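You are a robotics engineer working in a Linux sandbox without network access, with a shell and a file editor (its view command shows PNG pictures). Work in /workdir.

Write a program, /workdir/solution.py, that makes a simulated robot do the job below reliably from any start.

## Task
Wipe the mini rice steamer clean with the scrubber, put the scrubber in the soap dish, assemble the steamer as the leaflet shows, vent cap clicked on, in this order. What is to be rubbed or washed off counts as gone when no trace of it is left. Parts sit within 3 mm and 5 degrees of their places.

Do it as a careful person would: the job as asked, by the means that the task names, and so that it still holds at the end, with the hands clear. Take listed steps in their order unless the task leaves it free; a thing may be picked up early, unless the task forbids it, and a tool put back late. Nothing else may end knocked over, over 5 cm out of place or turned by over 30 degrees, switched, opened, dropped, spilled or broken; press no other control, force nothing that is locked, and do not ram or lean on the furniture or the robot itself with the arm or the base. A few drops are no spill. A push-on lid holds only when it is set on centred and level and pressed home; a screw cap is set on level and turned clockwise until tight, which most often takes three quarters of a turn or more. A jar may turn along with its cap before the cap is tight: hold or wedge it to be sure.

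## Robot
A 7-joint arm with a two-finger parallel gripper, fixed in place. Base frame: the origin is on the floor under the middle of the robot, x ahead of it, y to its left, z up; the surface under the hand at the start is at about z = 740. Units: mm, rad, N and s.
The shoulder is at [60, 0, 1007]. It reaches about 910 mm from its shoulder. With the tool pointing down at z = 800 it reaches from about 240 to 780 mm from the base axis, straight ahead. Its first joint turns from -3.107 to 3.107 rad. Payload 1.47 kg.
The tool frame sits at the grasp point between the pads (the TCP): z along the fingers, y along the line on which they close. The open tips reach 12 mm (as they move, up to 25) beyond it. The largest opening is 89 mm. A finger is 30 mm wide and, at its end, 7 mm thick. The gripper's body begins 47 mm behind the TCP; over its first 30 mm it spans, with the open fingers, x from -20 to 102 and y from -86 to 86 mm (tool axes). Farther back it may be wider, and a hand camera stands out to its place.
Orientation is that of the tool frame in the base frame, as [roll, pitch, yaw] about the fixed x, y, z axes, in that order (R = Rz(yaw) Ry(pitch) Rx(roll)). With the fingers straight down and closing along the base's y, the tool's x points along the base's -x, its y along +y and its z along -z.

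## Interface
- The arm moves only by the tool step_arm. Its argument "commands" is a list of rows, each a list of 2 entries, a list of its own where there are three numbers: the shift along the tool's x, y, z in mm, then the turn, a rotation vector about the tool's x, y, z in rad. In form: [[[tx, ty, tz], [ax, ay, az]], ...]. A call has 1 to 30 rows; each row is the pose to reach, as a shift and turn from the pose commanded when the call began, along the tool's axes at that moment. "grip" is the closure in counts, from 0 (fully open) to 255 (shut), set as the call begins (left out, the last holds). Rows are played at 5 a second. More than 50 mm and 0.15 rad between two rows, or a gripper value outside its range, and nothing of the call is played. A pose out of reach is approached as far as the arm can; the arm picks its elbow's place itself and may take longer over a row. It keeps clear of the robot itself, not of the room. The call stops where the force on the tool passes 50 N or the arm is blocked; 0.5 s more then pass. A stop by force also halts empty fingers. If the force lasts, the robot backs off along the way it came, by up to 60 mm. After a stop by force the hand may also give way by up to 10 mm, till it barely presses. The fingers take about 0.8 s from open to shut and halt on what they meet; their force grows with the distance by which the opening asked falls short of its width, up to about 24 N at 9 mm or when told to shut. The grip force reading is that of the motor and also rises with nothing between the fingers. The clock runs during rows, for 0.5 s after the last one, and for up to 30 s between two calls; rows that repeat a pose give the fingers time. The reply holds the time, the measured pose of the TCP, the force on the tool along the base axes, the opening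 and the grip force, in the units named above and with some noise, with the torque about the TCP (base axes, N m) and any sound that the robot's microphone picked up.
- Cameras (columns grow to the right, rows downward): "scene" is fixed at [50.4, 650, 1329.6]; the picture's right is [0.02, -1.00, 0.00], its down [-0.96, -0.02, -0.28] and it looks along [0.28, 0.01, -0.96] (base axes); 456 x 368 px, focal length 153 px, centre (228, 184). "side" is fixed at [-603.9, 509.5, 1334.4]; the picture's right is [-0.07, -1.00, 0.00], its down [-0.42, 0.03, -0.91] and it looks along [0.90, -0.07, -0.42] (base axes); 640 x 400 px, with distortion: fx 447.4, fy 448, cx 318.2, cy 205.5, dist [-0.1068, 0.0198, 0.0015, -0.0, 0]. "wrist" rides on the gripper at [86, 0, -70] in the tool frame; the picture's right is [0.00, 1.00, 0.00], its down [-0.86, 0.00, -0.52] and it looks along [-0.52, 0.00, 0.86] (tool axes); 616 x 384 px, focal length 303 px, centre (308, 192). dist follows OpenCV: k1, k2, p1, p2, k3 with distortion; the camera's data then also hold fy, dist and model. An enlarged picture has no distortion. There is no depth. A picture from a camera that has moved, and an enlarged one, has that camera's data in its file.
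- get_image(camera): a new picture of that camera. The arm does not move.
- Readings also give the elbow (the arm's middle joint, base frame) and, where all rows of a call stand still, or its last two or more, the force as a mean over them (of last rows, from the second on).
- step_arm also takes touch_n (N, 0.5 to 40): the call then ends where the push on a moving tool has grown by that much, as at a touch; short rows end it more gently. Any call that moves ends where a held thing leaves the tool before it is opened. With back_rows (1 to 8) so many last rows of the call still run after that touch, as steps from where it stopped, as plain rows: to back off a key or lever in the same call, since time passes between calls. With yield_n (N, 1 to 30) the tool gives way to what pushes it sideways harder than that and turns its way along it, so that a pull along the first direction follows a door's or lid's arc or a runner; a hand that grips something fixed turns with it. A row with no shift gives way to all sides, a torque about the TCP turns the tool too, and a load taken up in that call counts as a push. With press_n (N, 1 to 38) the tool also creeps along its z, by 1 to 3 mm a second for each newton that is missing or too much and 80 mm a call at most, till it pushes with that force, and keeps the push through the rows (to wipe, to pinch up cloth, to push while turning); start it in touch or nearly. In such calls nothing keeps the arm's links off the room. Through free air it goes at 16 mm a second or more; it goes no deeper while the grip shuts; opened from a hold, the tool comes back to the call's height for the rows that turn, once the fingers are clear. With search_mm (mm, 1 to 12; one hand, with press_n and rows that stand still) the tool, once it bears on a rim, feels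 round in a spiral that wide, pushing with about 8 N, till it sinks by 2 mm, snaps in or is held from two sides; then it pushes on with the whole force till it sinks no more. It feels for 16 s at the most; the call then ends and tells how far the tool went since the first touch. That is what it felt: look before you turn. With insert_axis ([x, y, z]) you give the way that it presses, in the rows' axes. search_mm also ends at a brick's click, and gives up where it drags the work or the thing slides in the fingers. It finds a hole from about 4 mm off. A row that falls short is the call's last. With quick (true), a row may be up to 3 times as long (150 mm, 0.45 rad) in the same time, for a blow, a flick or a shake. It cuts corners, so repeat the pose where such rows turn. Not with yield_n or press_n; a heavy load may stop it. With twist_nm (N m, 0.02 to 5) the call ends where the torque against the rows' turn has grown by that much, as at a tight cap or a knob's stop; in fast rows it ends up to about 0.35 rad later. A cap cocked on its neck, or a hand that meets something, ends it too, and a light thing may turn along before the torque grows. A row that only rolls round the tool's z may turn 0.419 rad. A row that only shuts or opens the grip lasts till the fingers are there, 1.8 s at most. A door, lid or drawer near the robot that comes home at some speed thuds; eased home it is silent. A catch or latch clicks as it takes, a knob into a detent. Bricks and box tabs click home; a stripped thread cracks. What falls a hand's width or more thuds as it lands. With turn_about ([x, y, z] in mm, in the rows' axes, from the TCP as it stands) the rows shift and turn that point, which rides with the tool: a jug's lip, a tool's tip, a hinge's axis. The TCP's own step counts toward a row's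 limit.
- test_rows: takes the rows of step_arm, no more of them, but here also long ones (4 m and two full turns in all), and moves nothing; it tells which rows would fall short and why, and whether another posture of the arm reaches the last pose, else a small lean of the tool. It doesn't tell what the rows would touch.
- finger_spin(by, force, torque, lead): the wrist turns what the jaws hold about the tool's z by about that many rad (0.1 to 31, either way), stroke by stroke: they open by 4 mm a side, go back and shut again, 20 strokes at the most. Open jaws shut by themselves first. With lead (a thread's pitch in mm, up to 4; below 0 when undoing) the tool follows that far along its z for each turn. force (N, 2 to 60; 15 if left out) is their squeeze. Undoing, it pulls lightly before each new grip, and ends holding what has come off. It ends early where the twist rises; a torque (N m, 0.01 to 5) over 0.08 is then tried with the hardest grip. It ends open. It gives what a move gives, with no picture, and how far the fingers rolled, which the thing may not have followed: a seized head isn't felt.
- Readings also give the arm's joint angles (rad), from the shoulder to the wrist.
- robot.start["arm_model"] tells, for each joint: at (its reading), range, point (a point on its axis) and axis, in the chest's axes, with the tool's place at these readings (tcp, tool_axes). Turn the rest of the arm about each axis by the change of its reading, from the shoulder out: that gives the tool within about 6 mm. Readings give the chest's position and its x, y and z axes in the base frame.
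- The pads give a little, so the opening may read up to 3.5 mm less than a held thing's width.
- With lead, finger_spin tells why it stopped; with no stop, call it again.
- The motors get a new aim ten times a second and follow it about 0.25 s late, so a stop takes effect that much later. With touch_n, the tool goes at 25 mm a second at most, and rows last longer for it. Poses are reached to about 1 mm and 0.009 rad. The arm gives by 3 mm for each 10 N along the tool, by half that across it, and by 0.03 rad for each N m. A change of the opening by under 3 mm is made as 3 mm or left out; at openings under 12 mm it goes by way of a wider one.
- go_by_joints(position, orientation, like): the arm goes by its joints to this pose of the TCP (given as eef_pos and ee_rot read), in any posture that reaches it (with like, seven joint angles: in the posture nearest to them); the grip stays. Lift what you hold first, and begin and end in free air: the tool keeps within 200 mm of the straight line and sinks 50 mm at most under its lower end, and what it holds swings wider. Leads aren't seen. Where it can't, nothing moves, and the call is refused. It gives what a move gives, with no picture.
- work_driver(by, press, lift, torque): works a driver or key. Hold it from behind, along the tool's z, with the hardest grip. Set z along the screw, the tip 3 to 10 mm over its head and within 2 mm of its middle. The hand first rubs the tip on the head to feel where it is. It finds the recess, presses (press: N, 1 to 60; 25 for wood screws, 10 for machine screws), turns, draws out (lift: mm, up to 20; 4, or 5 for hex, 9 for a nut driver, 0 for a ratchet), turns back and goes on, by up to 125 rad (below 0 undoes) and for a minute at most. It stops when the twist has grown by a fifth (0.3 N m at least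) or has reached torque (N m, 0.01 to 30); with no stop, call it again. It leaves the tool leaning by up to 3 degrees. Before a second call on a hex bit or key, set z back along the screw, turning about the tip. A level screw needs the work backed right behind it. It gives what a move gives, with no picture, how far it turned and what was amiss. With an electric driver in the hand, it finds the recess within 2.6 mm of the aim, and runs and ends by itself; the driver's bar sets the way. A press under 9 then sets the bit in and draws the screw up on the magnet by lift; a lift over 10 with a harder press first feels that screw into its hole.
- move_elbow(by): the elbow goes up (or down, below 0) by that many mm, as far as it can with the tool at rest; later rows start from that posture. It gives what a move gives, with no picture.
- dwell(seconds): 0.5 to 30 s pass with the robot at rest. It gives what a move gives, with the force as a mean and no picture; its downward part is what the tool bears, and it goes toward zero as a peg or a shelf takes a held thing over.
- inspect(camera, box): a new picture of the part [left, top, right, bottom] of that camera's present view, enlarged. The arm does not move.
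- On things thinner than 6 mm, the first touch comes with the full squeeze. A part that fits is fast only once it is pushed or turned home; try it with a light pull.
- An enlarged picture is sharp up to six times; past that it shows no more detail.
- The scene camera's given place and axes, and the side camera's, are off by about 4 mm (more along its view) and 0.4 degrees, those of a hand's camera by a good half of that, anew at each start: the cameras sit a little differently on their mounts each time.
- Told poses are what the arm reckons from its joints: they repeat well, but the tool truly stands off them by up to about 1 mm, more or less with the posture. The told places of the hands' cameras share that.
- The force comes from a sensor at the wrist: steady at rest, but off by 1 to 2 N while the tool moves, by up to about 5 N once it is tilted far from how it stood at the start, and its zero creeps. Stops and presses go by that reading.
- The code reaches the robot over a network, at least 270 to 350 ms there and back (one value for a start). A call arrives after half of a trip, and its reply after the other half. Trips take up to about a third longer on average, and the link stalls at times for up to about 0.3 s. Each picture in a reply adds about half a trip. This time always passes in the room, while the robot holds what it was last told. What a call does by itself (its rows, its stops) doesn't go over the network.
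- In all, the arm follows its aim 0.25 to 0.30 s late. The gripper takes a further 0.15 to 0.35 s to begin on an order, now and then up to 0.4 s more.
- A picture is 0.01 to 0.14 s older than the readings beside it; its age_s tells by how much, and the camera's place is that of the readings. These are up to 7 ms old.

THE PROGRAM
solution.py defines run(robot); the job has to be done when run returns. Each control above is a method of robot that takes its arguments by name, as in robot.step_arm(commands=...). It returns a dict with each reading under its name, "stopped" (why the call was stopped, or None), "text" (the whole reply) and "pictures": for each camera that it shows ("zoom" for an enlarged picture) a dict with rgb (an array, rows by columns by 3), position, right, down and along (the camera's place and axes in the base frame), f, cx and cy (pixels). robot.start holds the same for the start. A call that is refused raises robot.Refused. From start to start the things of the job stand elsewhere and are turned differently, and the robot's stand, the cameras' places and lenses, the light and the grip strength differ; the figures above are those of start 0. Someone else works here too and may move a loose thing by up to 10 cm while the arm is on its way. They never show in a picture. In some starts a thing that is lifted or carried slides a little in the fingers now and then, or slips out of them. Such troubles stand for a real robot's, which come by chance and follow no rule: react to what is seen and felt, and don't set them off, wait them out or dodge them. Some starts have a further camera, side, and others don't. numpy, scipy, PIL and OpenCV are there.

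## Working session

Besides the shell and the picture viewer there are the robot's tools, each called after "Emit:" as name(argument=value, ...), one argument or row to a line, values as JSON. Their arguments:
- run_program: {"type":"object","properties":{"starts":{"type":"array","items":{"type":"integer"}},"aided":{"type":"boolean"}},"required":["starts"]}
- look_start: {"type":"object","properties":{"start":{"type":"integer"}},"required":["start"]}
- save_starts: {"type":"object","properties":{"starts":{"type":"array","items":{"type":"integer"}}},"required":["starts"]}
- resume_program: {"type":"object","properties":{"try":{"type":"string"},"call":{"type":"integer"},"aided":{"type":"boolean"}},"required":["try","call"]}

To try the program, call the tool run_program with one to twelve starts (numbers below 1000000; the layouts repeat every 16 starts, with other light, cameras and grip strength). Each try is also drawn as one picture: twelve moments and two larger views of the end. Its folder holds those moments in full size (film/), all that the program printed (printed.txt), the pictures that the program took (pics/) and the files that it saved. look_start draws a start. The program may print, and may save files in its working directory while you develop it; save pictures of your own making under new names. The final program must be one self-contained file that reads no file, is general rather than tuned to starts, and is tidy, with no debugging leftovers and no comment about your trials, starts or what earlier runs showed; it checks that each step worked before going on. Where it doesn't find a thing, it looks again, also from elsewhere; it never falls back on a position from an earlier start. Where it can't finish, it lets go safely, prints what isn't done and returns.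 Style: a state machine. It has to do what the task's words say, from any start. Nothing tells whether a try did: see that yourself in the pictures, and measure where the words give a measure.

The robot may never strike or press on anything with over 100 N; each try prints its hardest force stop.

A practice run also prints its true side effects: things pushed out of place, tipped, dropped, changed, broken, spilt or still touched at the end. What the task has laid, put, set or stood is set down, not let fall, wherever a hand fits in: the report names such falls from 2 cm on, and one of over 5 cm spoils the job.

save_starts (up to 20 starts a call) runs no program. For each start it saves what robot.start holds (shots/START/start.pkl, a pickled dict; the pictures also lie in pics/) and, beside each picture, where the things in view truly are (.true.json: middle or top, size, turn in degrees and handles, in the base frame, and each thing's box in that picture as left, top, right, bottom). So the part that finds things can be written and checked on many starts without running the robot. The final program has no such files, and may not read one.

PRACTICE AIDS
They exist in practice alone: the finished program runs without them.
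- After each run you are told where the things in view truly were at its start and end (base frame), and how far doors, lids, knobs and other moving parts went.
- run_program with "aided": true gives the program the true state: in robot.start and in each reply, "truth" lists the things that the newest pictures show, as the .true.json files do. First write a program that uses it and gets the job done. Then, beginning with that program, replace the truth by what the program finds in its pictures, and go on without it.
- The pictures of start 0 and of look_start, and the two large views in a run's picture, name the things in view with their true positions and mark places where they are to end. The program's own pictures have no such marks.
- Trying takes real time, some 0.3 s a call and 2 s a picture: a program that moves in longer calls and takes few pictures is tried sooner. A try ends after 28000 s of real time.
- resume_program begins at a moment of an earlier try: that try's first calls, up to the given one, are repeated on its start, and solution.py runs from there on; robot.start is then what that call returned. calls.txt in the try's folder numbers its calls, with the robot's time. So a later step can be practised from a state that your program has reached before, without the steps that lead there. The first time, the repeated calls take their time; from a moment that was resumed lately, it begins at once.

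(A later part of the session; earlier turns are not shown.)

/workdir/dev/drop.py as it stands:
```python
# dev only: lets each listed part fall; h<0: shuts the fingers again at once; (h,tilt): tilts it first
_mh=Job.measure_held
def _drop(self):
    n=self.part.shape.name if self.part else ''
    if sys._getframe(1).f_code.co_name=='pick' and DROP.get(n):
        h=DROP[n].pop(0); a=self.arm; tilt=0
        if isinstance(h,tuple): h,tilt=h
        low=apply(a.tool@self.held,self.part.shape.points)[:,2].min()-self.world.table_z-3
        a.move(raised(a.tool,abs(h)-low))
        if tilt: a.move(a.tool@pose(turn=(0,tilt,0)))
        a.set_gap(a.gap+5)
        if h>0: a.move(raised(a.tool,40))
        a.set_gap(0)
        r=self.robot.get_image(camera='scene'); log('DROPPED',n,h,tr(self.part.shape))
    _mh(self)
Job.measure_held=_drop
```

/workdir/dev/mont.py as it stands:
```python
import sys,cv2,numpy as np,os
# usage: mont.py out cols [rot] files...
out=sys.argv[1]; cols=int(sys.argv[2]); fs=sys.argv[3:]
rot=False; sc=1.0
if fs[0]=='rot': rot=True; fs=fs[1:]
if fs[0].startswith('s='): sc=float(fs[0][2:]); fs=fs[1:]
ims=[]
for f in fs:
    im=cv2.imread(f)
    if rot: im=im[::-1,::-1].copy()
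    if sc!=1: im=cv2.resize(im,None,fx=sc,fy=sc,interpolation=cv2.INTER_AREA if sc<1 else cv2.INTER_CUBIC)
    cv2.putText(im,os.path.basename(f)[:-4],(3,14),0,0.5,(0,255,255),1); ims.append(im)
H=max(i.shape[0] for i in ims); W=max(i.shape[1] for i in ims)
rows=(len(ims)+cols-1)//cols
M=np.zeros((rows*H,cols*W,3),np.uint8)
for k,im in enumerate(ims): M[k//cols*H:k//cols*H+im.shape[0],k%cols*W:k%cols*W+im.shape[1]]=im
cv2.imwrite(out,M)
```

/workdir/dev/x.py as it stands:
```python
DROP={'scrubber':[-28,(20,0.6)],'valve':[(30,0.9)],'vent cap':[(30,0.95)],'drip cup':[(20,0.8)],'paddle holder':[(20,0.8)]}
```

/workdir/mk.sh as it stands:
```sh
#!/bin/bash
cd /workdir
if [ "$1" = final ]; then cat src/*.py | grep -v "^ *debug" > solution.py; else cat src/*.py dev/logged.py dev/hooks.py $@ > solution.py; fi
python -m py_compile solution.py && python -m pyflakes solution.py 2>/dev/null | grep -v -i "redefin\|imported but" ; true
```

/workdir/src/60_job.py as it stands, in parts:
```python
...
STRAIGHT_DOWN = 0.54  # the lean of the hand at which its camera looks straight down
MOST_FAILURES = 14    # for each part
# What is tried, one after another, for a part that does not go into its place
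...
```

```bash
cd /workdir && sed -i 's/^    _mh(self)/    return _mh(self)/' dev/drop.py; for s in 37 36; do grep -v "^  [0-9]" runs/023_start$s/log.txt | grep -v calibrate | sed -n 3,52p | cut -c1-190; done
```

```text
    steamer [451. -82. 741.] -92; lid [480. 243. 744.] 28; pot [307. 151. 746.] 0; soap dish [274. -46. 739.] 103; scrubber [540. 105. 744.] 0; valve [338. 293. 739.] 0; paddle holder [258. 
== choose  call 59
== pick scrubber call 59
FIT 006_pick_scrubber 0.98 n103 [541.2 106.1 810.5] y0.0 t0.0 d [1.5 1.  1.5] [0. 0. 0.] T [541.0, 105.0, 809.0] y91.0 t0 z[744.0, 874.0]
FIT 007_pick_scrubber 0.96 n112 [541.1 106.  810.2] y0.0 t0.0 d [-0.1 -0.1 -0.3] [0. 0. 0.] T [541.0, 105.0, 809.0] y91.0 t0 z[744.0, 874.0]
FIT 008_pick_scrubber 0.97 n215 [541.1 106.  810.3] y0.0 t0.0 d [0.  0.  0.1] [0. 0. 0.] T [541.0, 105.0, 809.0] y91.0 t0 z[744.0, 874.0]
DROPPED scrubber -28 T [541.0, 106.0, 809.0] y89.0 t0 z[744.0, 874.0]
FIT 009_measure_held_scrubber 0.95 n95 [541.1 106.3 810. ] y0.1 t0.2 d [ 0.3 -0.  26.4] [-0.2 -0.1 -0.1] T [541.0, 106.0, 809.0] y89.0 t0 z[744.0, 874.0]
!! Trouble('it has slid too far')
>> pick (scrubber): it has slid too far
== recover scrubber call 75
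== set_down scrubber call 75
FIT 010_measure_held_scrubber 0.96 n95 [541.  105.4 859.8] y0.1 t0.1 d [0. 0. 0.] [0. 0. 0.] T [541.0, 105.0, 859.0] y89.0 t0 z[794.0, 924.0]
== choose scrubber call 81
== pick scrubber call 81
FIT 011_pick_scrubber 1.00 n103 [540.6 107.5 810.9] y0.0 t0.0 d [-0.5  1.5  0.6] [0. 0. 0.] T [540.0, 107.0, 809.0] y89.0 t0 z[744.0, 874.0]
FIT 012_pick_scrubber 0.97 n112 [540.4 107.5 810.4] y0.0 t0.0 d [-0.3  0.1 -0.5] [0. 0. 0.] T [540.0, 107.0, 809.0] y89.0 t0 z[744.0, 874.0]
FIT 013_pick_scrubber 0.99 n215 [540.4 107.4 810.4] y0.0 t0.0 d [ 0.1 -0.1 -0. ] [0. 0. 0.] T [540.0, 107.0, 809.0] y89.0 t0 z[744.0, 874.0]
DROPPED scrubber 20 T [552.0, 117.0, 809.0] y-156.0 t0 z[744.0, 874.0]
!! Trouble('it has slipped out of the fingers')
>> pick (scrubber): it has slipped out of the fingers
== recover scrubber call 100
== choose scrubber call 102
== search scrubber call 102
FIT 014_tell_rest_scrubber 0.94 n399 [551.6 117.8 809.5] y-0.2 t0.1 d [-0.2  0.3 -0. ] [ 0.1 -0.1 -0.2] T [552.0, 117.0, 809.0] y-156.0 t0 z[744.0, 874.0]
FIT 015_tell_rest_scrubber 0.94 n399 [551.6 117.8 809.5] y179.8 t0.1 d [-0.2  0.3 -0. ] [ 0.1 -0.1 -0.2] T [552.0, 117.0, 809.0] y-156.0 t0 z[744.0, 874.0]
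FIT 016_tell_rest_scrubber 0.13 n434 [539.7 125.7 760.6] y55.3 t95.1 d [-0.5 -0.6 -1. ] [-0.7  0.5  0. ] T [552.0, 117.0, 809.0] y-156.0 t0 z[744.0, 874.0]
FIT 017_tell_rest_scrubber 0.09 n411 [539.6 125.4 760.5] y-125.8 t96.0 d [-0.7 -0.9 -1. ] [-0.   0.  -1.1] T [552.0, 117.0, 809.0] y-156.0 t0 z[744.0, 874.0]
## scrubber rests [(np.float64(0.94), 399), (np.float64(0.94), 399), (np.float64(0.13), 434), (np.float64(0.09), 411)]
== choose scrubber call 120
== pick scrubber call 120
FIT 018_pick_scrubber 0.98 n105 [552.3 118.1 810.5] y-0.2 t0.1 d [0.7 0.2 1. ] [0. 0. 0.] T [552.0, 117.0, 809.0] y-156.0 t0 z[744.0, 874.0]
FIT 019_pick_scrubber 0.97 n111 [551.9 118.  810. ] y-0.2 t0.1 d [-0.3 -0.  -0.5] [0. 0. 0.] T [552.0, 117.0, 809.0] y-156.0 t0 z[744.0, 874.0]
FIT 020_pick_scrubber 0.98 n216 [552.1 118.  810. ] y-0.2 t0.1 d [ 0.1 -0.   0.1] [0. 0. 0.] T [552.0, 117.0, 809.0] y-156.0 t0 z[744.0, 874.0]
FIT 021_measure_held_scrubber 0.97 n91 [551.9 118.1 839.7] y-0.2 t0.1 d [-0.2  0.1  0.4] [-0.1 -0.2  0. ] T [551.0, 117.0, 839.0] y-156.0 t0 z[774.0, 904.0]
== wipe scrubber call 139
FIT 022_measure_base_steamer 0.91 n154 [449.2 -82.2 810.2] y-92.1 t0.0 d [-1.5 -0.4  0.1] [0.  0.  0.2] T [451.0, -85.0, 812.0] y-92.0 t0 z[740.0, 884.0]
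PLATE 23 max 0.400 bright 144 [718, 612, 551, 484, 344]
FIT 024_measure_held_scrubber 0.98 n91 [465.7 -95.2 951. ] y-72.1 t0.1 d [ 0.   0.1 -0.2] [-0.  -0.2 -0. ] T [465.0, -95.0, 950.0] y132.0 t0 z[885.0, 1015.0]
== wipe scrubber call 154
FIT 025_measure_base_steamer 0.90 n151 [449.5 -81.6 810.1] y-92.1 t0.0 d [ 0.3  0.5 -0.1] [ 0.  0. -0.] T [451.0, -85.0, 812.0] y-92.0 t0 z[740.0, 884.0]
PLATE 26 max 0.010 bright 133 [0, 0, 0, 0, 0]
FIT 027_measure_held_scrubber 0.97 n91 [465.4 -95.  951.5] y-71.7 t0.6 d [-0.2  0.1 -0. ] [-0.1 -0.3 -0. ] T [465.0, -95.0, 951.0] y132.0 t0 z[885.0, 1016.0]
== wipe scrubber call 170
FIT 028_measure_base_steamer 0.90 n154 [449.9 -81.8 810.2] y-92.2 t0.0 d [ 0.4 -0.2  0.1] [ 0.  0. -0.] T [451.0, -85.0, 812.0] y-92.0 t0 z[740.0, 884.0]
PLATE 29 max 0.011 bright 135 [0, 0, 0, 0, 0]
== place scrubber call 175
FIT 030_measure_base_dish 1.00 n79 [276.2 -46.4 746.3] y103.6 t0.0 d [ 2.5 -0.8  0.8] [0.  0.  0.2] T [276.0, -47.0, 744.0] y-76.0 tNone zNone
FIT 031_measure_held_scrubber 0.89 n91 [273.9 -46.  842.7] y-166.5 t0.2 d [-0.7  0.1  0.5] [-0.1  0.1  0. ] T [274.0, -47.0, 842.0] y37.0 t0 z[777.0, 907.0]
FIT 032_measure_held_scrubber 0.85 n91 [276.3 -46.8 824.7] y-166.5 t0.3 d [ 0.1 -0.  -0.1] [ 0.  -0.1  0. ] T [276.0, -47.0, 824.0] y37.0 t0 z[759.0, 890.0]
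== choose  call 28
== pick scrubber call 28
FIT 006_pick_scrubber 0.95 n96 [338.  627.6 809.8] y0.0 t0.0 d [ 2.2 -0.5  2.9] [0. 0. 0.] T [338.0, 627.0, 809.0] y131.0 t0 z[744.0, 874.0]
FIT 007_pick_scrubber 0.97 n103 [338.  627.7 809.9] y0.0 t0.0 d [-0.   0.1  0.2] [0. 0. 0.] T [338.0, 627.0, 809.0] y131.0 t0 z[744.0, 874.0]
FIT 008_pick_scrubber 0.96 n199 [338.  627.7 810.1] y0.0 t0.0 d [0.  0.  0.1] [0. 0. 0.] T [338.0, 627.0, 809.0] y131.0 t0 z[744.0, 874.0]
DROPPED scrubber -28 T [338.0, 627.0, 809.0] y139.0 t0 z[744.0, 874.0]
FIT 009_measure_held_scrubber 0.97 n91 [338.1 627.6 809.9] y0.0 t0.2 d [-4.4  0.1 26.4] [-0.1 -0.2 -0. ] T [338.0, 627.0, 809.0] y139.0 t0 z[744.0, 874.0]
!! Trouble('it has slid too far')
>> pick (scrubber): it has slid too far
== recover scrubber call 47
== set_down scrubber call 47
FIT 010_measure_held_scrubber 0.97 n91 [338.1 626.9 859.6] y-0.0 t0.1 d [-0.3 -0.   0.5] [0.  0.2 0.1] T [338.0, 626.0, 859.0] y139.0 t0 z[794.0, 924.0]
== choose scrubber call 53
== pick scrubber call 53
FIT 011_pick_scrubber 0.96 n98 [338.1 627.2 810.4] y0.0 t0.0 d [ 0.1 -0.5  0.3] [0. 0. 0.] T [338.0, 626.0, 809.0] y139.0 t0 z[744.0, 874.0]
FIT 012_pick_scrubber 0.97 n103 [338.  627.2 809.8] y0.0 t0.0 d [-0.1 -0.  -0.6] [0. 0. 0.] T [338.0, 626.0, 809.0] y139.0 t0 z[744.0, 874.0]
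FIT 013_pick_scrubber 0.96 n201 [338.  627.2 809.9] y0.0 t0.0 d [ 0.  -0.   0.1] [0. 0. 0.] T [338.0, 626.0, 809.0] y139.0 t0 z[744.0, 874.0]
DROPPED scrubber 20 T [278.0, 574.0, 762.0] y-25.0 t96 z[728.0, 797.0]
!! Trouble('it has slipped out of the fingers')
>> pick (scrubber): it has slipped out of the fingers
== recover scrubber call 70
== choose scrubber call 72
== search scrubber call 72
FIT 014_tell_rest_scrubber 0.07 n349 [288.9 564.8 807.4] y1.2 t0.7 d [ 0.3  0.9 -0.9] [ 0.4 -0.6  1.2] T [278.0, 574.0, 762.0] y-25.0 t96 z[728.0, 797.0]
FIT 015_tell_rest_scrubber 0.07 n349 [288.9 564.8 807.4] y-178.8 t0.7 d [ 0.3  0.9 -0.9] [ 0.4 -0.6  1.2] T [278.0, 574.0, 762.0] y-25.0 t96 z[728.0, 797.0]
FIT 016_tell_rest_scrubber 0.90 n456 [277.8 574.3 762.3] y41.9 t95.9 d [ 0.1 -0.1  0.1] [-0.1 -0.  -0. ] T [278.0, 574.0, 762.0] y-25.0 t96 z[728.0, 797.0]
FIT 017_tell_rest_scrubber 0.20 n459 [279.4 575.5 762.1] y-135.7 t96.6 d [ 1.6  1.1 -0.1] [-0.4  0.5  1.8] T [278.0, 574.0, 762.0] y-25.0 t96 z[728.0, 797.0]
## scrubber rests [(np.float64(0.07), 349), (np.float64(0.07), 349), (np.float64(0.9), 456), (np.float64(0.2), 459)]
== choose scrubber call 99
== pick scrubber call 99
!! Trouble('the scrubber cannot be taken where it is')
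>> pick (scrubber): the scrubber cannot be taken where it is
== recover scrubber call 99
== choose scrubber call 101
== search scrubber call 101
FIT 018_tell_rest_scrubber 0.11 n349 [288.9 564.6 809.3] y-0.2 t0.9 d [0.5 0.6 2.3] [ 0.4  0.8 -0.2] T [278.0, 574.0, 762.0] y-25.0 t96 z[728.0, 797.0]
FIT 019_tell_rest_scrubber 0.11 n349 [288.9 564.6 809.3] y179.8 t0.9 d [0.5 0.6 2.3] [ 0.4  0.8 -0.2] T [278.0, 574.0, 762.0] y-25.0 t96 z[728.0, 797.0]
FIT 020_tell_rest_scrubber 0.91 n456 [278.1 574.3 762.6] y41.9 t96.0 d [0.2 0.  0.5] [-0.1 -0.  -0.1] T [278.0, 574.0, 762.0] y-25.0 t96 z[728.0, 797.0]
FIT 021_tell_rest_scrubber 0.22 n449 [278.6 574.3 762.5] y-136.0 t96.3 d [0.7 0.  0.5] [-0.2  0.3  1.7] T [278.0, 574.0, 762.0] y-25.0 t96 z[728.0, 797.0]
## scrubber rests [(np.float64(0.11), 349), (np.float64(0.11), 349), (np.float64(0.91), 456), (np.float64(0.22), 449)]
== choose scrubber call 124
== pick scrubber call 124
!! Trouble('the scrubber cannot be taken where it is')
>> pick (scrubber): the scrubber cannot be taken where it is
== recover scrubber call 124
== choose scrubber call 126
== search scrubber call 126
FIT 022_tell_rest_scrubber 0.11 n350 [288.2 565.  808.6] y0.3 t0.3 d [0.1 1.1 1.4] [0.1 0.3 0.3] T [278.0, 574.0, 762.0] y-25.0 t96 z[728.0, 797.0]
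FIT 023_tell_rest_scrubber 0.11 n350 [288.2 565.  808.6] y-179.7 t0.3 d [0.1 1.1 1.4] [0.1 0.3 0.3] T [278.0, 574.0, 762.0] y-25.0 t96 z[728.0, 797.0]
FIT 024_tell_rest_scrubber 0.91 n456 [277.9 574.2 762.5] y42.4 t95.9 d [ 0.1 -0.   0.3] [-0.1  0.  -0.1] T [278.0, 574.0, 762.0] y-25.0 t96 z[728.0, 797.0]
```

```bash
cd /workdir && echo "DROP={'valve':[(30,0.9)],'vent cap':[(30,1.0)],'drip cup':[(20,0.8)],'paddle holder':[(20,0.8)]}" > dev/x.py; sed -i 's/^MOST_FAILURES = 14 /MOST_FAILURES = 14 /' src/60_job.py; echo "MOST_FAILURES=4" >> dev/x.py; ./mk.sh dev/drop.py dev/x.py
```

```text
(no output)
```

Emit:
run_program(
  starts=[37,36,38,40],
  aided=true,
)

```text
start 37: the program ran to its end; ended at 855 s after 444 calls; force stops 0; side effects: none; picture: runs/024_start37/film.png
truly, at the start (base frame, mm): scrubber middle [541.0, 105.0, 809.0], turned 91.0 degrees; mini rice steamer middle [451.0, -85.0, 812.0], turned -92.0 degrees; wand dish top [276.0, -47.0, 744.0], turned -76.0 degrees; mini steamer pot middle [307.0, 149.0, 787.0], turned 91.0 degrees; steam basket middle [327.0, -447.0, 761.0], turned 87.0 degrees; sealing ring middle [513.0, -363.0, 752.0], turned 87.0 degrees; mini steamer lid middle [476.0, 248.0, 776.0], turned 29.0 degrees; steam valve middle [338.0, 290.0, 754.0], turned 91.0 degrees; drip cup middle [296.0, -197.0, 764.0], turned 99.0 degrees; paddle holder middle [260.0, 285.0, 771.0], turned -14.0 degrees; mini rice paddle middle [505.0, -503.0, 750.0], turned 36.0 degrees; vent cap middle [350.0, -333.0, 757.0], turned -126.0 degrees; dish tray middle [401.0, 206.0, 746.0], turned -89.0 degrees; soap dish middle [276.0, -47.0, 747.0], turned -76.0 degrees
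truly, at the end (base frame, mm): scrubber middle [277.0, -47.0, 809.0], turned -61.0 degrees; mini rice steamer middle [451.0, -85.0, 812.0], turned -92.0 degrees; wand dish top [276.0, -47.0, 744.0], turned -76.0 degrees; mini steamer pot middle [450.0, -81.0, 829.0], turned 13.0 degrees; steam basket middle [450.0, -80.0, 858.0], turned 130.0 degrees; sealing ring middle [450.0, -82.0, 870.0], turned 114.0 degrees; mini steamer lid middle [458.0, -83.0, 903.0], turned -92.0 degrees; steam valve middle [493.0, -85.0, 911.0], turned 38.0 degrees; drip cup middle [296.0, -197.0, 764.0], turned 99.0 degrees; paddle holder middle [260.0, 285.0, 771.0], turned -14.0 degrees; mini rice paddle middle [505.0, -503.0, 750.0], turned 35.0 degrees; vent cap middle [306.0, -300.0, 757.0], turned -136.0 degrees; dish tray middle [428.0, -398.0, 746.0], turned -93.0 degrees; soap dish middle [276.0, -47.0, 747.0], turned -76.0 degrees
pick (valve): it has slipped out of the fingers
pick (vent cap): it has slipped out of the fingers
place (vent cap): it does not go into its place
place (vent cap): it does not go into its place
place (vent cap): it does not go into its place
place (vent cap): it does not go into its place
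Not done: placing the vent cap, placing the drip cup, placing the paddle holder, placing the paddle

start 36: the program ran to its end; ended at 810 s after 427 calls; force stops 0; side effects: none; picture: runs/024_start36/film.png
truly, at the start (base frame, mm): scrubber middle [338.0, 627.0, 809.0], turned 131.0 degrees; mini rice steamer middle [419.0, 446.0, 812.0], turned -46.0 degrees; wand dish top [342.0, 274.0, 744.0], turned 156.0 degrees; mini steamer pot middle [131.0, 510.0, 787.0], turned 131.0 degrees; steam basket middle [571.0, 83.0, 761.0], turned 135.0 degrees; sealing ring middle [631.0, 278.0, 752.0], turned 135.0 degrees; mini steamer lid middle [196.0, 694.0, 776.0], turned 69.0 degrees; steam valve middle [64.0, 638.0, 754.0], turned 131.0 degrees; drip cup middle [448.0, 158.0, 768.0], turned 35.0 degrees; paddle holder middle [7.0, 583.0, 771.0], turned 26.0 degrees; mini rice paddle middle [730.0, 179.0, 750.0], turned 83.0 degrees; vent cap middle [516.0, 198.0, 757.0], turned 135.0 degrees; soap dish middle [342.0, 274.0, 747.0], turned 156.0 degrees
truly, at the end (base frame, mm): scrubber middle [342.0, 273.0, 809.0], turned 28.0 degrees; mini rice steamer middle [419.0, 446.0, 812.0], turned -46.0 degrees; wand dish top [342.0, 274.0, 744.0], turned 156.0 degrees; mini steamer pot middle [417.0, 448.0, 829.0], turned 39.0 degrees; steam basket middle [418.0, 448.0, 858.0], turned 179.0 degrees; sealing ring middle [416.0, 448.0, 870.0], turned 179.0 degrees; mini steamer lid middle [421.0, 453.0, 903.0], turned -46.0 degrees; steam valve middle [447.0, 478.0, 911.0], turned 97.0 degrees; drip cup middle [448.0, 158.0, 768.0], turned 35.0 degrees; paddle holder middle [7.0, 583.0, 771.0], turned 26.0 degrees; mini rice paddle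 middle [730.0, 179.0, 750.0], turned 83.0 degrees; vent cap middle [479.0, 186.0, 757.0], turned 73.0 degrees; dish tray middle [601.0, 191.0, 746.0], turned -45.0 degrees; soap dish middle [342.0, 274.0, 747.0], turned 156.0 degrees
pick (valve): it has slipped out of the fingers
pick (vent cap): it has slipped out of the fingers
place (vent cap): it does not go into its place
place (vent cap): it does not go into its place
place (vent cap): it does not go into its place
place (vent cap): it does not go into its place
Not done: placing the vent cap, placing the drip cup, placing the paddle holder, placing the paddle

start 38: the program ran to its end; ended at 892 s after 454 calls; force stops 0; side effects: none; picture: runs/024_start38/film.png
truly, at the start (base frame, mm): scrubber middle [546.0, 150.0, 809.0], turned 88.0 degrees; mini rice steamer middle [472.0, -35.0, 812.0], turned -87.0 degrees; wand dish top [280.0, -13.0, 744.0], turned -15.0 degrees; mini steamer pot middle [315.0, 207.0, 787.0], turned 88.0 degrees; steam basket middle [330.0, -398.0, 761.0], turned 85.0 degrees; sealing ring middle [519.0, -319.0, 752.0], turned 85.0 degrees; mini steamer lid middle [489.0, 296.0, 776.0], turned 26.0 degrees; steam valve middle [354.0, 345.0, 754.0], turned 88.0 degrees; drip cup middle [322.0, -233.0, 768.0], turned 52.0 degrees; paddle holder middle [275.0, 345.0, 771.0], turned -17.0 degrees; mini rice paddle middle [507.0, -459.0, 750.0], turned 33.0 degrees; vent cap middle [383.0, -283.0, 757.0], turned 85.0 degrees; soap dish middle [280.0, -13.0, 747.0], turned -15.0 degrees
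truly, at the end (base frame, mm): scrubber middle [280.0, -11.0, 809.0], turned 135.0 degrees; mini rice steamer middle [472.0, -35.0, 812.0], turned -87.0 degrees; wand dish top [280.0, -13.0, 744.0], turned -15.0 degrees; mini steamer pot middle [471.0, -31.0, 829.0], turned 3.0 degrees; steam basket middle [473.0, -31.0, 858.0], turned 144.0 degrees; sealing ring middle [472.0, -32.0, 870.0], turned 117.0 degrees; mini steamer lid middle [478.0, -32.0, 903.0], turned -88.0 degrees; steam valve middle [512.0, -31.0, 911.0], turned 148.0 degrees; drip cup middle [322.0, -233.0, 768.0], turned 52.0 degrees; paddle holder middle [275.0, 345.0, 771.0], turned -17.0 degrees; mini rice paddle middle [507.0, -459.0, 750.0], turned 33.0 degrees; vent cap middle [386.0, -282.0, 757.0], turned -145.0 degrees; dish tray middle [433.0, -352.0, 746.0], turned -95.0 degrees; soap dish middle [280.0, -13.0, 747.0], turned -15.0 degrees
pick (valve): it has slipped out of the fingers
pick (vent cap): it has slipped out of the fingers
place (vent cap): it does not go into its place
place (vent cap): it does not go into its place
place (vent cap): it does not go into its place
place (vent cap): it does not go into its place
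Not done: placing the vent cap, placing the drip cup, placing the paddle holder, placing the paddle

start 40: the program ran to its end; ended at 825 s after 338 calls; force stops 0; side effects: none; picture: runs/024_start40/film.png
truly, at the start (base frame, mm): scrubber middle [282.0, 625.0, 809.0], turned 127.0 degrees; mini rice steamer middle [353.0, 438.0, 812.0], turned -45.0 degrees; wand dish top [257.0, 283.0, 744.0], turned 46.0 degrees; mini steamer pot middle [67.0, 522.0, 787.0], turned 127.0 degrees; steam basket middle [514.0, 82.0, 761.0], turned 133.0 degrees; sealing ring middle [583.0, 275.0, 752.0], turned 133.0 degrees; mini steamer lid middle [145.0, 701.0, 776.0], turned 65.0 degrees; steam valve middle [10.0, 654.0, 754.0], turned 127.0 degrees; drip cup middle [386.0, 198.0, 768.0], turned -33.0 degrees; paddle holder middle [-51.0, 604.0, 771.0], turned 22.0 degrees; mini rice paddle middle [678.0, 172.0, 750.0], turned 81.0 degrees; vent cap middle [475.0, 198.0, 757.0], turned -49.0 degrees
truly, at the end (base frame, mm): scrubber middle [257.0, 283.0, 809.0], turned -162.0 degrees; mini rice steamer middle [353.0, 438.0, 812.0], turned -45.0 degrees; wand dish top [257.0, 283.0, 744.0], turned 46.0 degrees; mini steamer pot middle [350.0, 440.0, 829.0], turned 37.0 degrees; steam basket middle [350.0, 441.0, 858.0], turned 178.0 degrees; sealing ring middle [351.0, 440.0, 870.0], turned 161.0 degrees; mini steamer lid middle [356.0, 444.0, 903.0], turned -45.0 degrees; steam valve middle [18.0, 684.0, 753.0], turned 169.0 degrees; drip cup middle [386.0, 198.0, 768.0], turned -33.0 degrees; paddle holder middle [-51.0, 604.0, 771.0], turned 22.0 degrees; mini rice paddle middle [678.0, 172.0, 750.0], turned 81.0 degrees; vent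 cap middle [475.0, 198.0, 757.0], turned -49.0 degrees; dish tray middle [110.0, 623.0, 746.0], turned -53.0 degrees; checked tea towel middle [-25.0, 957.0, 761.0], its own corners [[-36.0, 953.0, 741.0], [-20.0, 1056.0, 741.0], [-119.0, 990.0, 741.0], [79.0, 825.0, 741.0]], 29% lying open
pick (valve): it has slipped out of the fingers
pick (valve): the valve cannot be taken where it is
pick (valve): the valve cannot be taken where it is
pick (valve): the valve cannot be taken where it is
pick (valve): the valve cannot be taken where it is
Not done: placing the valve, placing the vent cap, placing the drip cup, placing the paddle holder, placing the paddle
```

```bash
cd /workdir && for s in 37 36 38 40; do echo START $s; grep "DROPPED\|rests\|short by.*\|check_valve\|pick_cap" runs/024_start$s/log.txt | grep -v "scrubber\|pot\|ring\|lid\|basket" | cut -c1-190 | sed 's/np.float64//g' | head -16; done; rm -f v/a.png; python dev/mont.py v/a.png 3 s=0.7 $(ls runs/024_start37/ov/*pick_cap* | tail -2) $(ls runs/024_start37/ov/*held_cap* | tail -1) $(ls runs/024_start40/ov/*tell_rest_valve* | tail -2) $(ls runs/024_start38/ov/*pick_valve* | tail -1)
```

```text
START 37
DROPPED valve 30 T [362.0, 310.0, 754.0] y86.0 t0 z[744.0, 765.0]
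## valve rests [((1.0), 590), ((1.0), 590), ((0.22), 657), ((0.22), 657)]
## valve short by 4.0
FIT 074_check_valve 1.00 n82 [491.8 -83.8 912.1] y-47.0 t0.1 d [-0.8 -0.1  0.3] [-0.   0.1  0. ] T [492.0, -84.0, 911.0] y37.0 t0 z[901.0, 922.0]
FIT 075_pick_cap 0.97 n275 [ 351.  -332.1  757.7] y0.0 t0.0 d [ 0.3 -0.8  0.2] [0. 0. 0.] T [350.0, -333.0, 757.0] y-126.0 t0 z[744.0, 771.0]
FIT 076_pick_cap 0.92 n275 [ 350.8 -332.1  757.6] y0.0 t0.0 d [-0.2  0.  -0.1] [0. 0. 0.] T [350.0, -333.0, 757.0] y-126.0 t0 z[744.0, 771.0]
FIT 077_pick_cap 0.95 n550 [ 350.9 -332.1  757.7] y0.0 t0.0 d [ 0.1 -0.   0.1] [0. 0. 0.] T [350.0, -333.0, 757.0] y-126.0 t0 z[744.0, 771.0]
DROPPED vent cap 30 T [304.0, -299.0, 757.0] y-137.0 t180 z[744.0, 771.0]
## vent cap rests [((0.99), 1049), ((0.99), 1049), ((0.29), 937), ((0.3), 991)]
FIT 082_pick_cap 1.00 n275 [ 303.9 -298.9  758.1] y0.1 t0.3 d [-0.1 -0.3 -0.1] [0. 0. 0.] T [304.0, -299.0, 757.0] y-137.0 t180 z[744.0, 771.0]
FIT 083_pick_cap 0.99 n275 [ 303.8 -298.7  757.7] y0.1 t0.3 d [-0.1  0.2 -0.3] [0. 0. 0.] T [304.0, -299.0, 757.0] y-137.0 t180 z[744.0, 771.0]
FIT 084_pick_cap 0.99 n550 [ 303.9 -298.8  757.9] y0.1 t0.3 d [ 0.1 -0.1  0.1] [0. 0. 0.] T [304.0, -299.0, 757.0] y-137.0 t180 z[744.0, 771.0]
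## vent cap short by 17.2
## vent cap short by 17.4
## vent cap short by 17.4
## vent cap short by 17.5
START 36
DROPPED valve 30 T [71.0, 653.0, 754.0] y130.0 t0 z[744.0, 765.0]
## valve rests [((1.0), 590), ((1.0), 590), ((0.22), 658), ((0.23), 658)]
## valve short by 4.5
FIT 075_check_valve 1.00 n75 [446.6 477.4 910.9] y-31.1 t0.3 d [-0.   0.2 -0.5] [-0.2 -0.1  0. ] T [447.0, 477.0, 911.0] y97.0 t0 z[901.0, 922.0]
FIT 076_pick_cap 0.95 n275 [516.6 198.3 757.9] y0.0 t0.0 d [-1.4  0.1 -4.2] [0. 0. 0.] T [516.0, 198.0, 757.0] y135.0 t0 z[744.0, 771.0]
FIT 077_pick_cap 0.93 n275 [516.5 198.3 757.4] y0.0 t0.0 d [-0.1 -0.  -0.5] [0. 0. 0.] T [516.0, 198.0, 757.0] y135.0 t0 z[744.0, 771.0]
FIT 078_pick_cap 0.94 n550 [516.4 198.2 757.3] y0.0 t0.0 d [-0.1 -0.1 -0.1] [0. 0. 0.] T [516.0, 198.0, 757.0] y135.0 t0 z[744.0, 771.0]
DROPPED vent cap 30 T [479.0, 187.0, 757.0] y70.0 t180 z[744.0, 771.0]
## vent cap rests [((0.94), 1024), ((0.94), 1024), ((0.22), 946), ((0.24), 996)]
FIT 083_pick_cap 0.99 n275 [479.3 187.2 757.6] y0.2 t0.3 d [0.  0.1 0. ] [0. 0. 0.] T [479.0, 187.0, 757.0] y70.0 t180 z[744.0, 771.0]
FIT 084_pick_cap 0.96 n275 [479.1 187.1 757.2] y0.2 t0.3 d [-0.3 -0.1 -0.4] [0. 0. 0.] T [479.0, 187.0, 757.0] y70.0 t180 z[744.0, 771.0]
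FIT 085_pick_cap 0.98 n550 [479.2 187.1 757.3] y0.2 t0.3 d [0.1 0.1 0.2] [0. 0. 0.] T [479.0, 187.0, 757.0] y70.0 t180 z[744.0, 771.0]
## vent cap short by 20.7
## vent cap short by 20.6
## vent cap short by 20.8
## vent cap short by 20.8
START 38
DROPPED valve 30 T [341.0, 360.0, 754.0] y81.0 t180 z[744.0, 765.0]
## valve rests [((0.79), 590), ((0.79), 590), ((0.23), 657), ((0.23), 657)]
## valve short by 3.3
FIT 074_check_valve 1.00 n77 [512.1 -31.2 911. ] y63.2 t0.5 d [-0.4 -0.2 -0.3] [-0.2  0.5  0. ] T [512.0, -31.0, 911.0] y148.0 t180 z[901.0, 922.0]
FIT 075_pick_cap 0.84 n275 [ 383.1 -282.2  757.3] y0.0 t0.0 d [-2.1  1.7 -2.2] [0. 0. 0.] T [383.0, -283.0, 757.0] y85.0 t0 z[744.0, 771.0]
FIT 076_pick_cap 0.89 n275 [ 383.  -282.2  757.1] y0.0 t0.0 d [-0.   0.1 -0.2] [0. 0. 0.] T [383.0, -283.0, 757.0] y85.0 t0 z[744.0, 771.0]
FIT 077_pick_cap 0.86 n550 [ 383.  -282.2  757.1] y0.0 t0.0 d [-0.  0. -0.] [0. 0. 0.] T [383.0, -283.0, 757.0] y85.0 t0 z[744.0, 771.0]
DROPPED vent cap 30 T [387.0, -297.0, 763.0] y43.0 t90 z[737.0, 789.0]
## vent cap rests [((0.26), 1049), ((0.26), 1049), ((0.99), 942), ((0.99), 990)]
FIT 082_pick_cap 1.00 n223 [ 387.  -296.7  764.3] y-61.8 t89.8 d [0.6 0.3 0.8] [0.  0.  0.1] T [387.0, -297.0, 763.0] y43.0 t90 z[737.0, 789.0]
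FIT 083_pick_cap 0.97 n215 [ 387.  -297.   764.1] y-61.7 t89.8 d [ 0.  -0.3 -0.2] [-0. -0.  0.] T [387.0, -297.0, 763.0] y43.0 t90 z[737.0, 789.0]
FIT 084_pick_cap 0.99 n438 [ 387.  -296.8  764. ] y-61.8 t89.8 d [-0.   0.2 -0.1] [ 0. -0. -0.] T [387.0, -297.0, 763.0] y43.0 t90 z[737.0, 789.0]
FIT 087_pick_cap 0.86 n275 [ 383.9 -280.2  757. ] y150.0 t0.0 d [ 0.8  2.  -0.1] [0. 0. 0.] T [384.0, -281.0, 757.0] y-145.0 t180 z[744.0, 771.0]
FIT 088_pick_cap 0.97 n275 [ 384.  -280.2  757.2] y150.0 t0.0 d [ 0.2 -0.   0.2] [0. 0. 0.] T [384.0, -281.0, 757.0] y-145.0 t180 z[744.0, 771.0]
FIT 089_pick_cap 0.91 n550 [ 383.9 -280.2  757.1] y150.0 t0.0 d [-0.1  0.  -0.1] [0. 0. 0.] T [384.0, -281.0, 757.0] y-145.0 t180 z[744.0, 771.0]
## vent cap short by 16.7
START 40
DROPPED valve 30 T [18.0, 684.0, 753.0] y169.0 t90 z[740.0, 766.0]
## valve rests [((0.28), 427), ((0.28), 427), ((1.0), 489), ((1.0), 489)]
## valve rests [((0.27), 427), ((0.26), 427), ((1.0), 490), ((1.0), 490)]
## valve rests [((0.28), 427), ((0.29), 427), ((0.95), 489), ((0.96), 489)]
## valve rests [((0.31), 427), ((0.32), 427), ((0.93), 490), ((0.93), 490)]Traceback (most recent call last):
  File "/workdir/dev/mont.py", line 11, in <module>
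    if sc!=1: im=cv2.resize(im,None,fx=sc,fy=sc,interpolation=cv2.INTER_AREA if sc<1 else cv2.INTER_CUBIC)
                 ~~~~~~~~~~^^^^^^^^^^^^^^^^^^^^^^^^^^^^^^^^^^^^^^^^^^^^^^^^^^^^^^^^^^^^^^^^^^^^^^^^^^^^^^^
cv2.error: OpenCV(4.12.0) /io/opencv/modules/imgproc/src/resize.cpp:4208: error: (-215:Assertion failed) !ssize.empty() in function 'resize'
```

View /workdir/v/a.png

```text
The path /workdir/v/a.png does not exist. Please provide a valid path.
```

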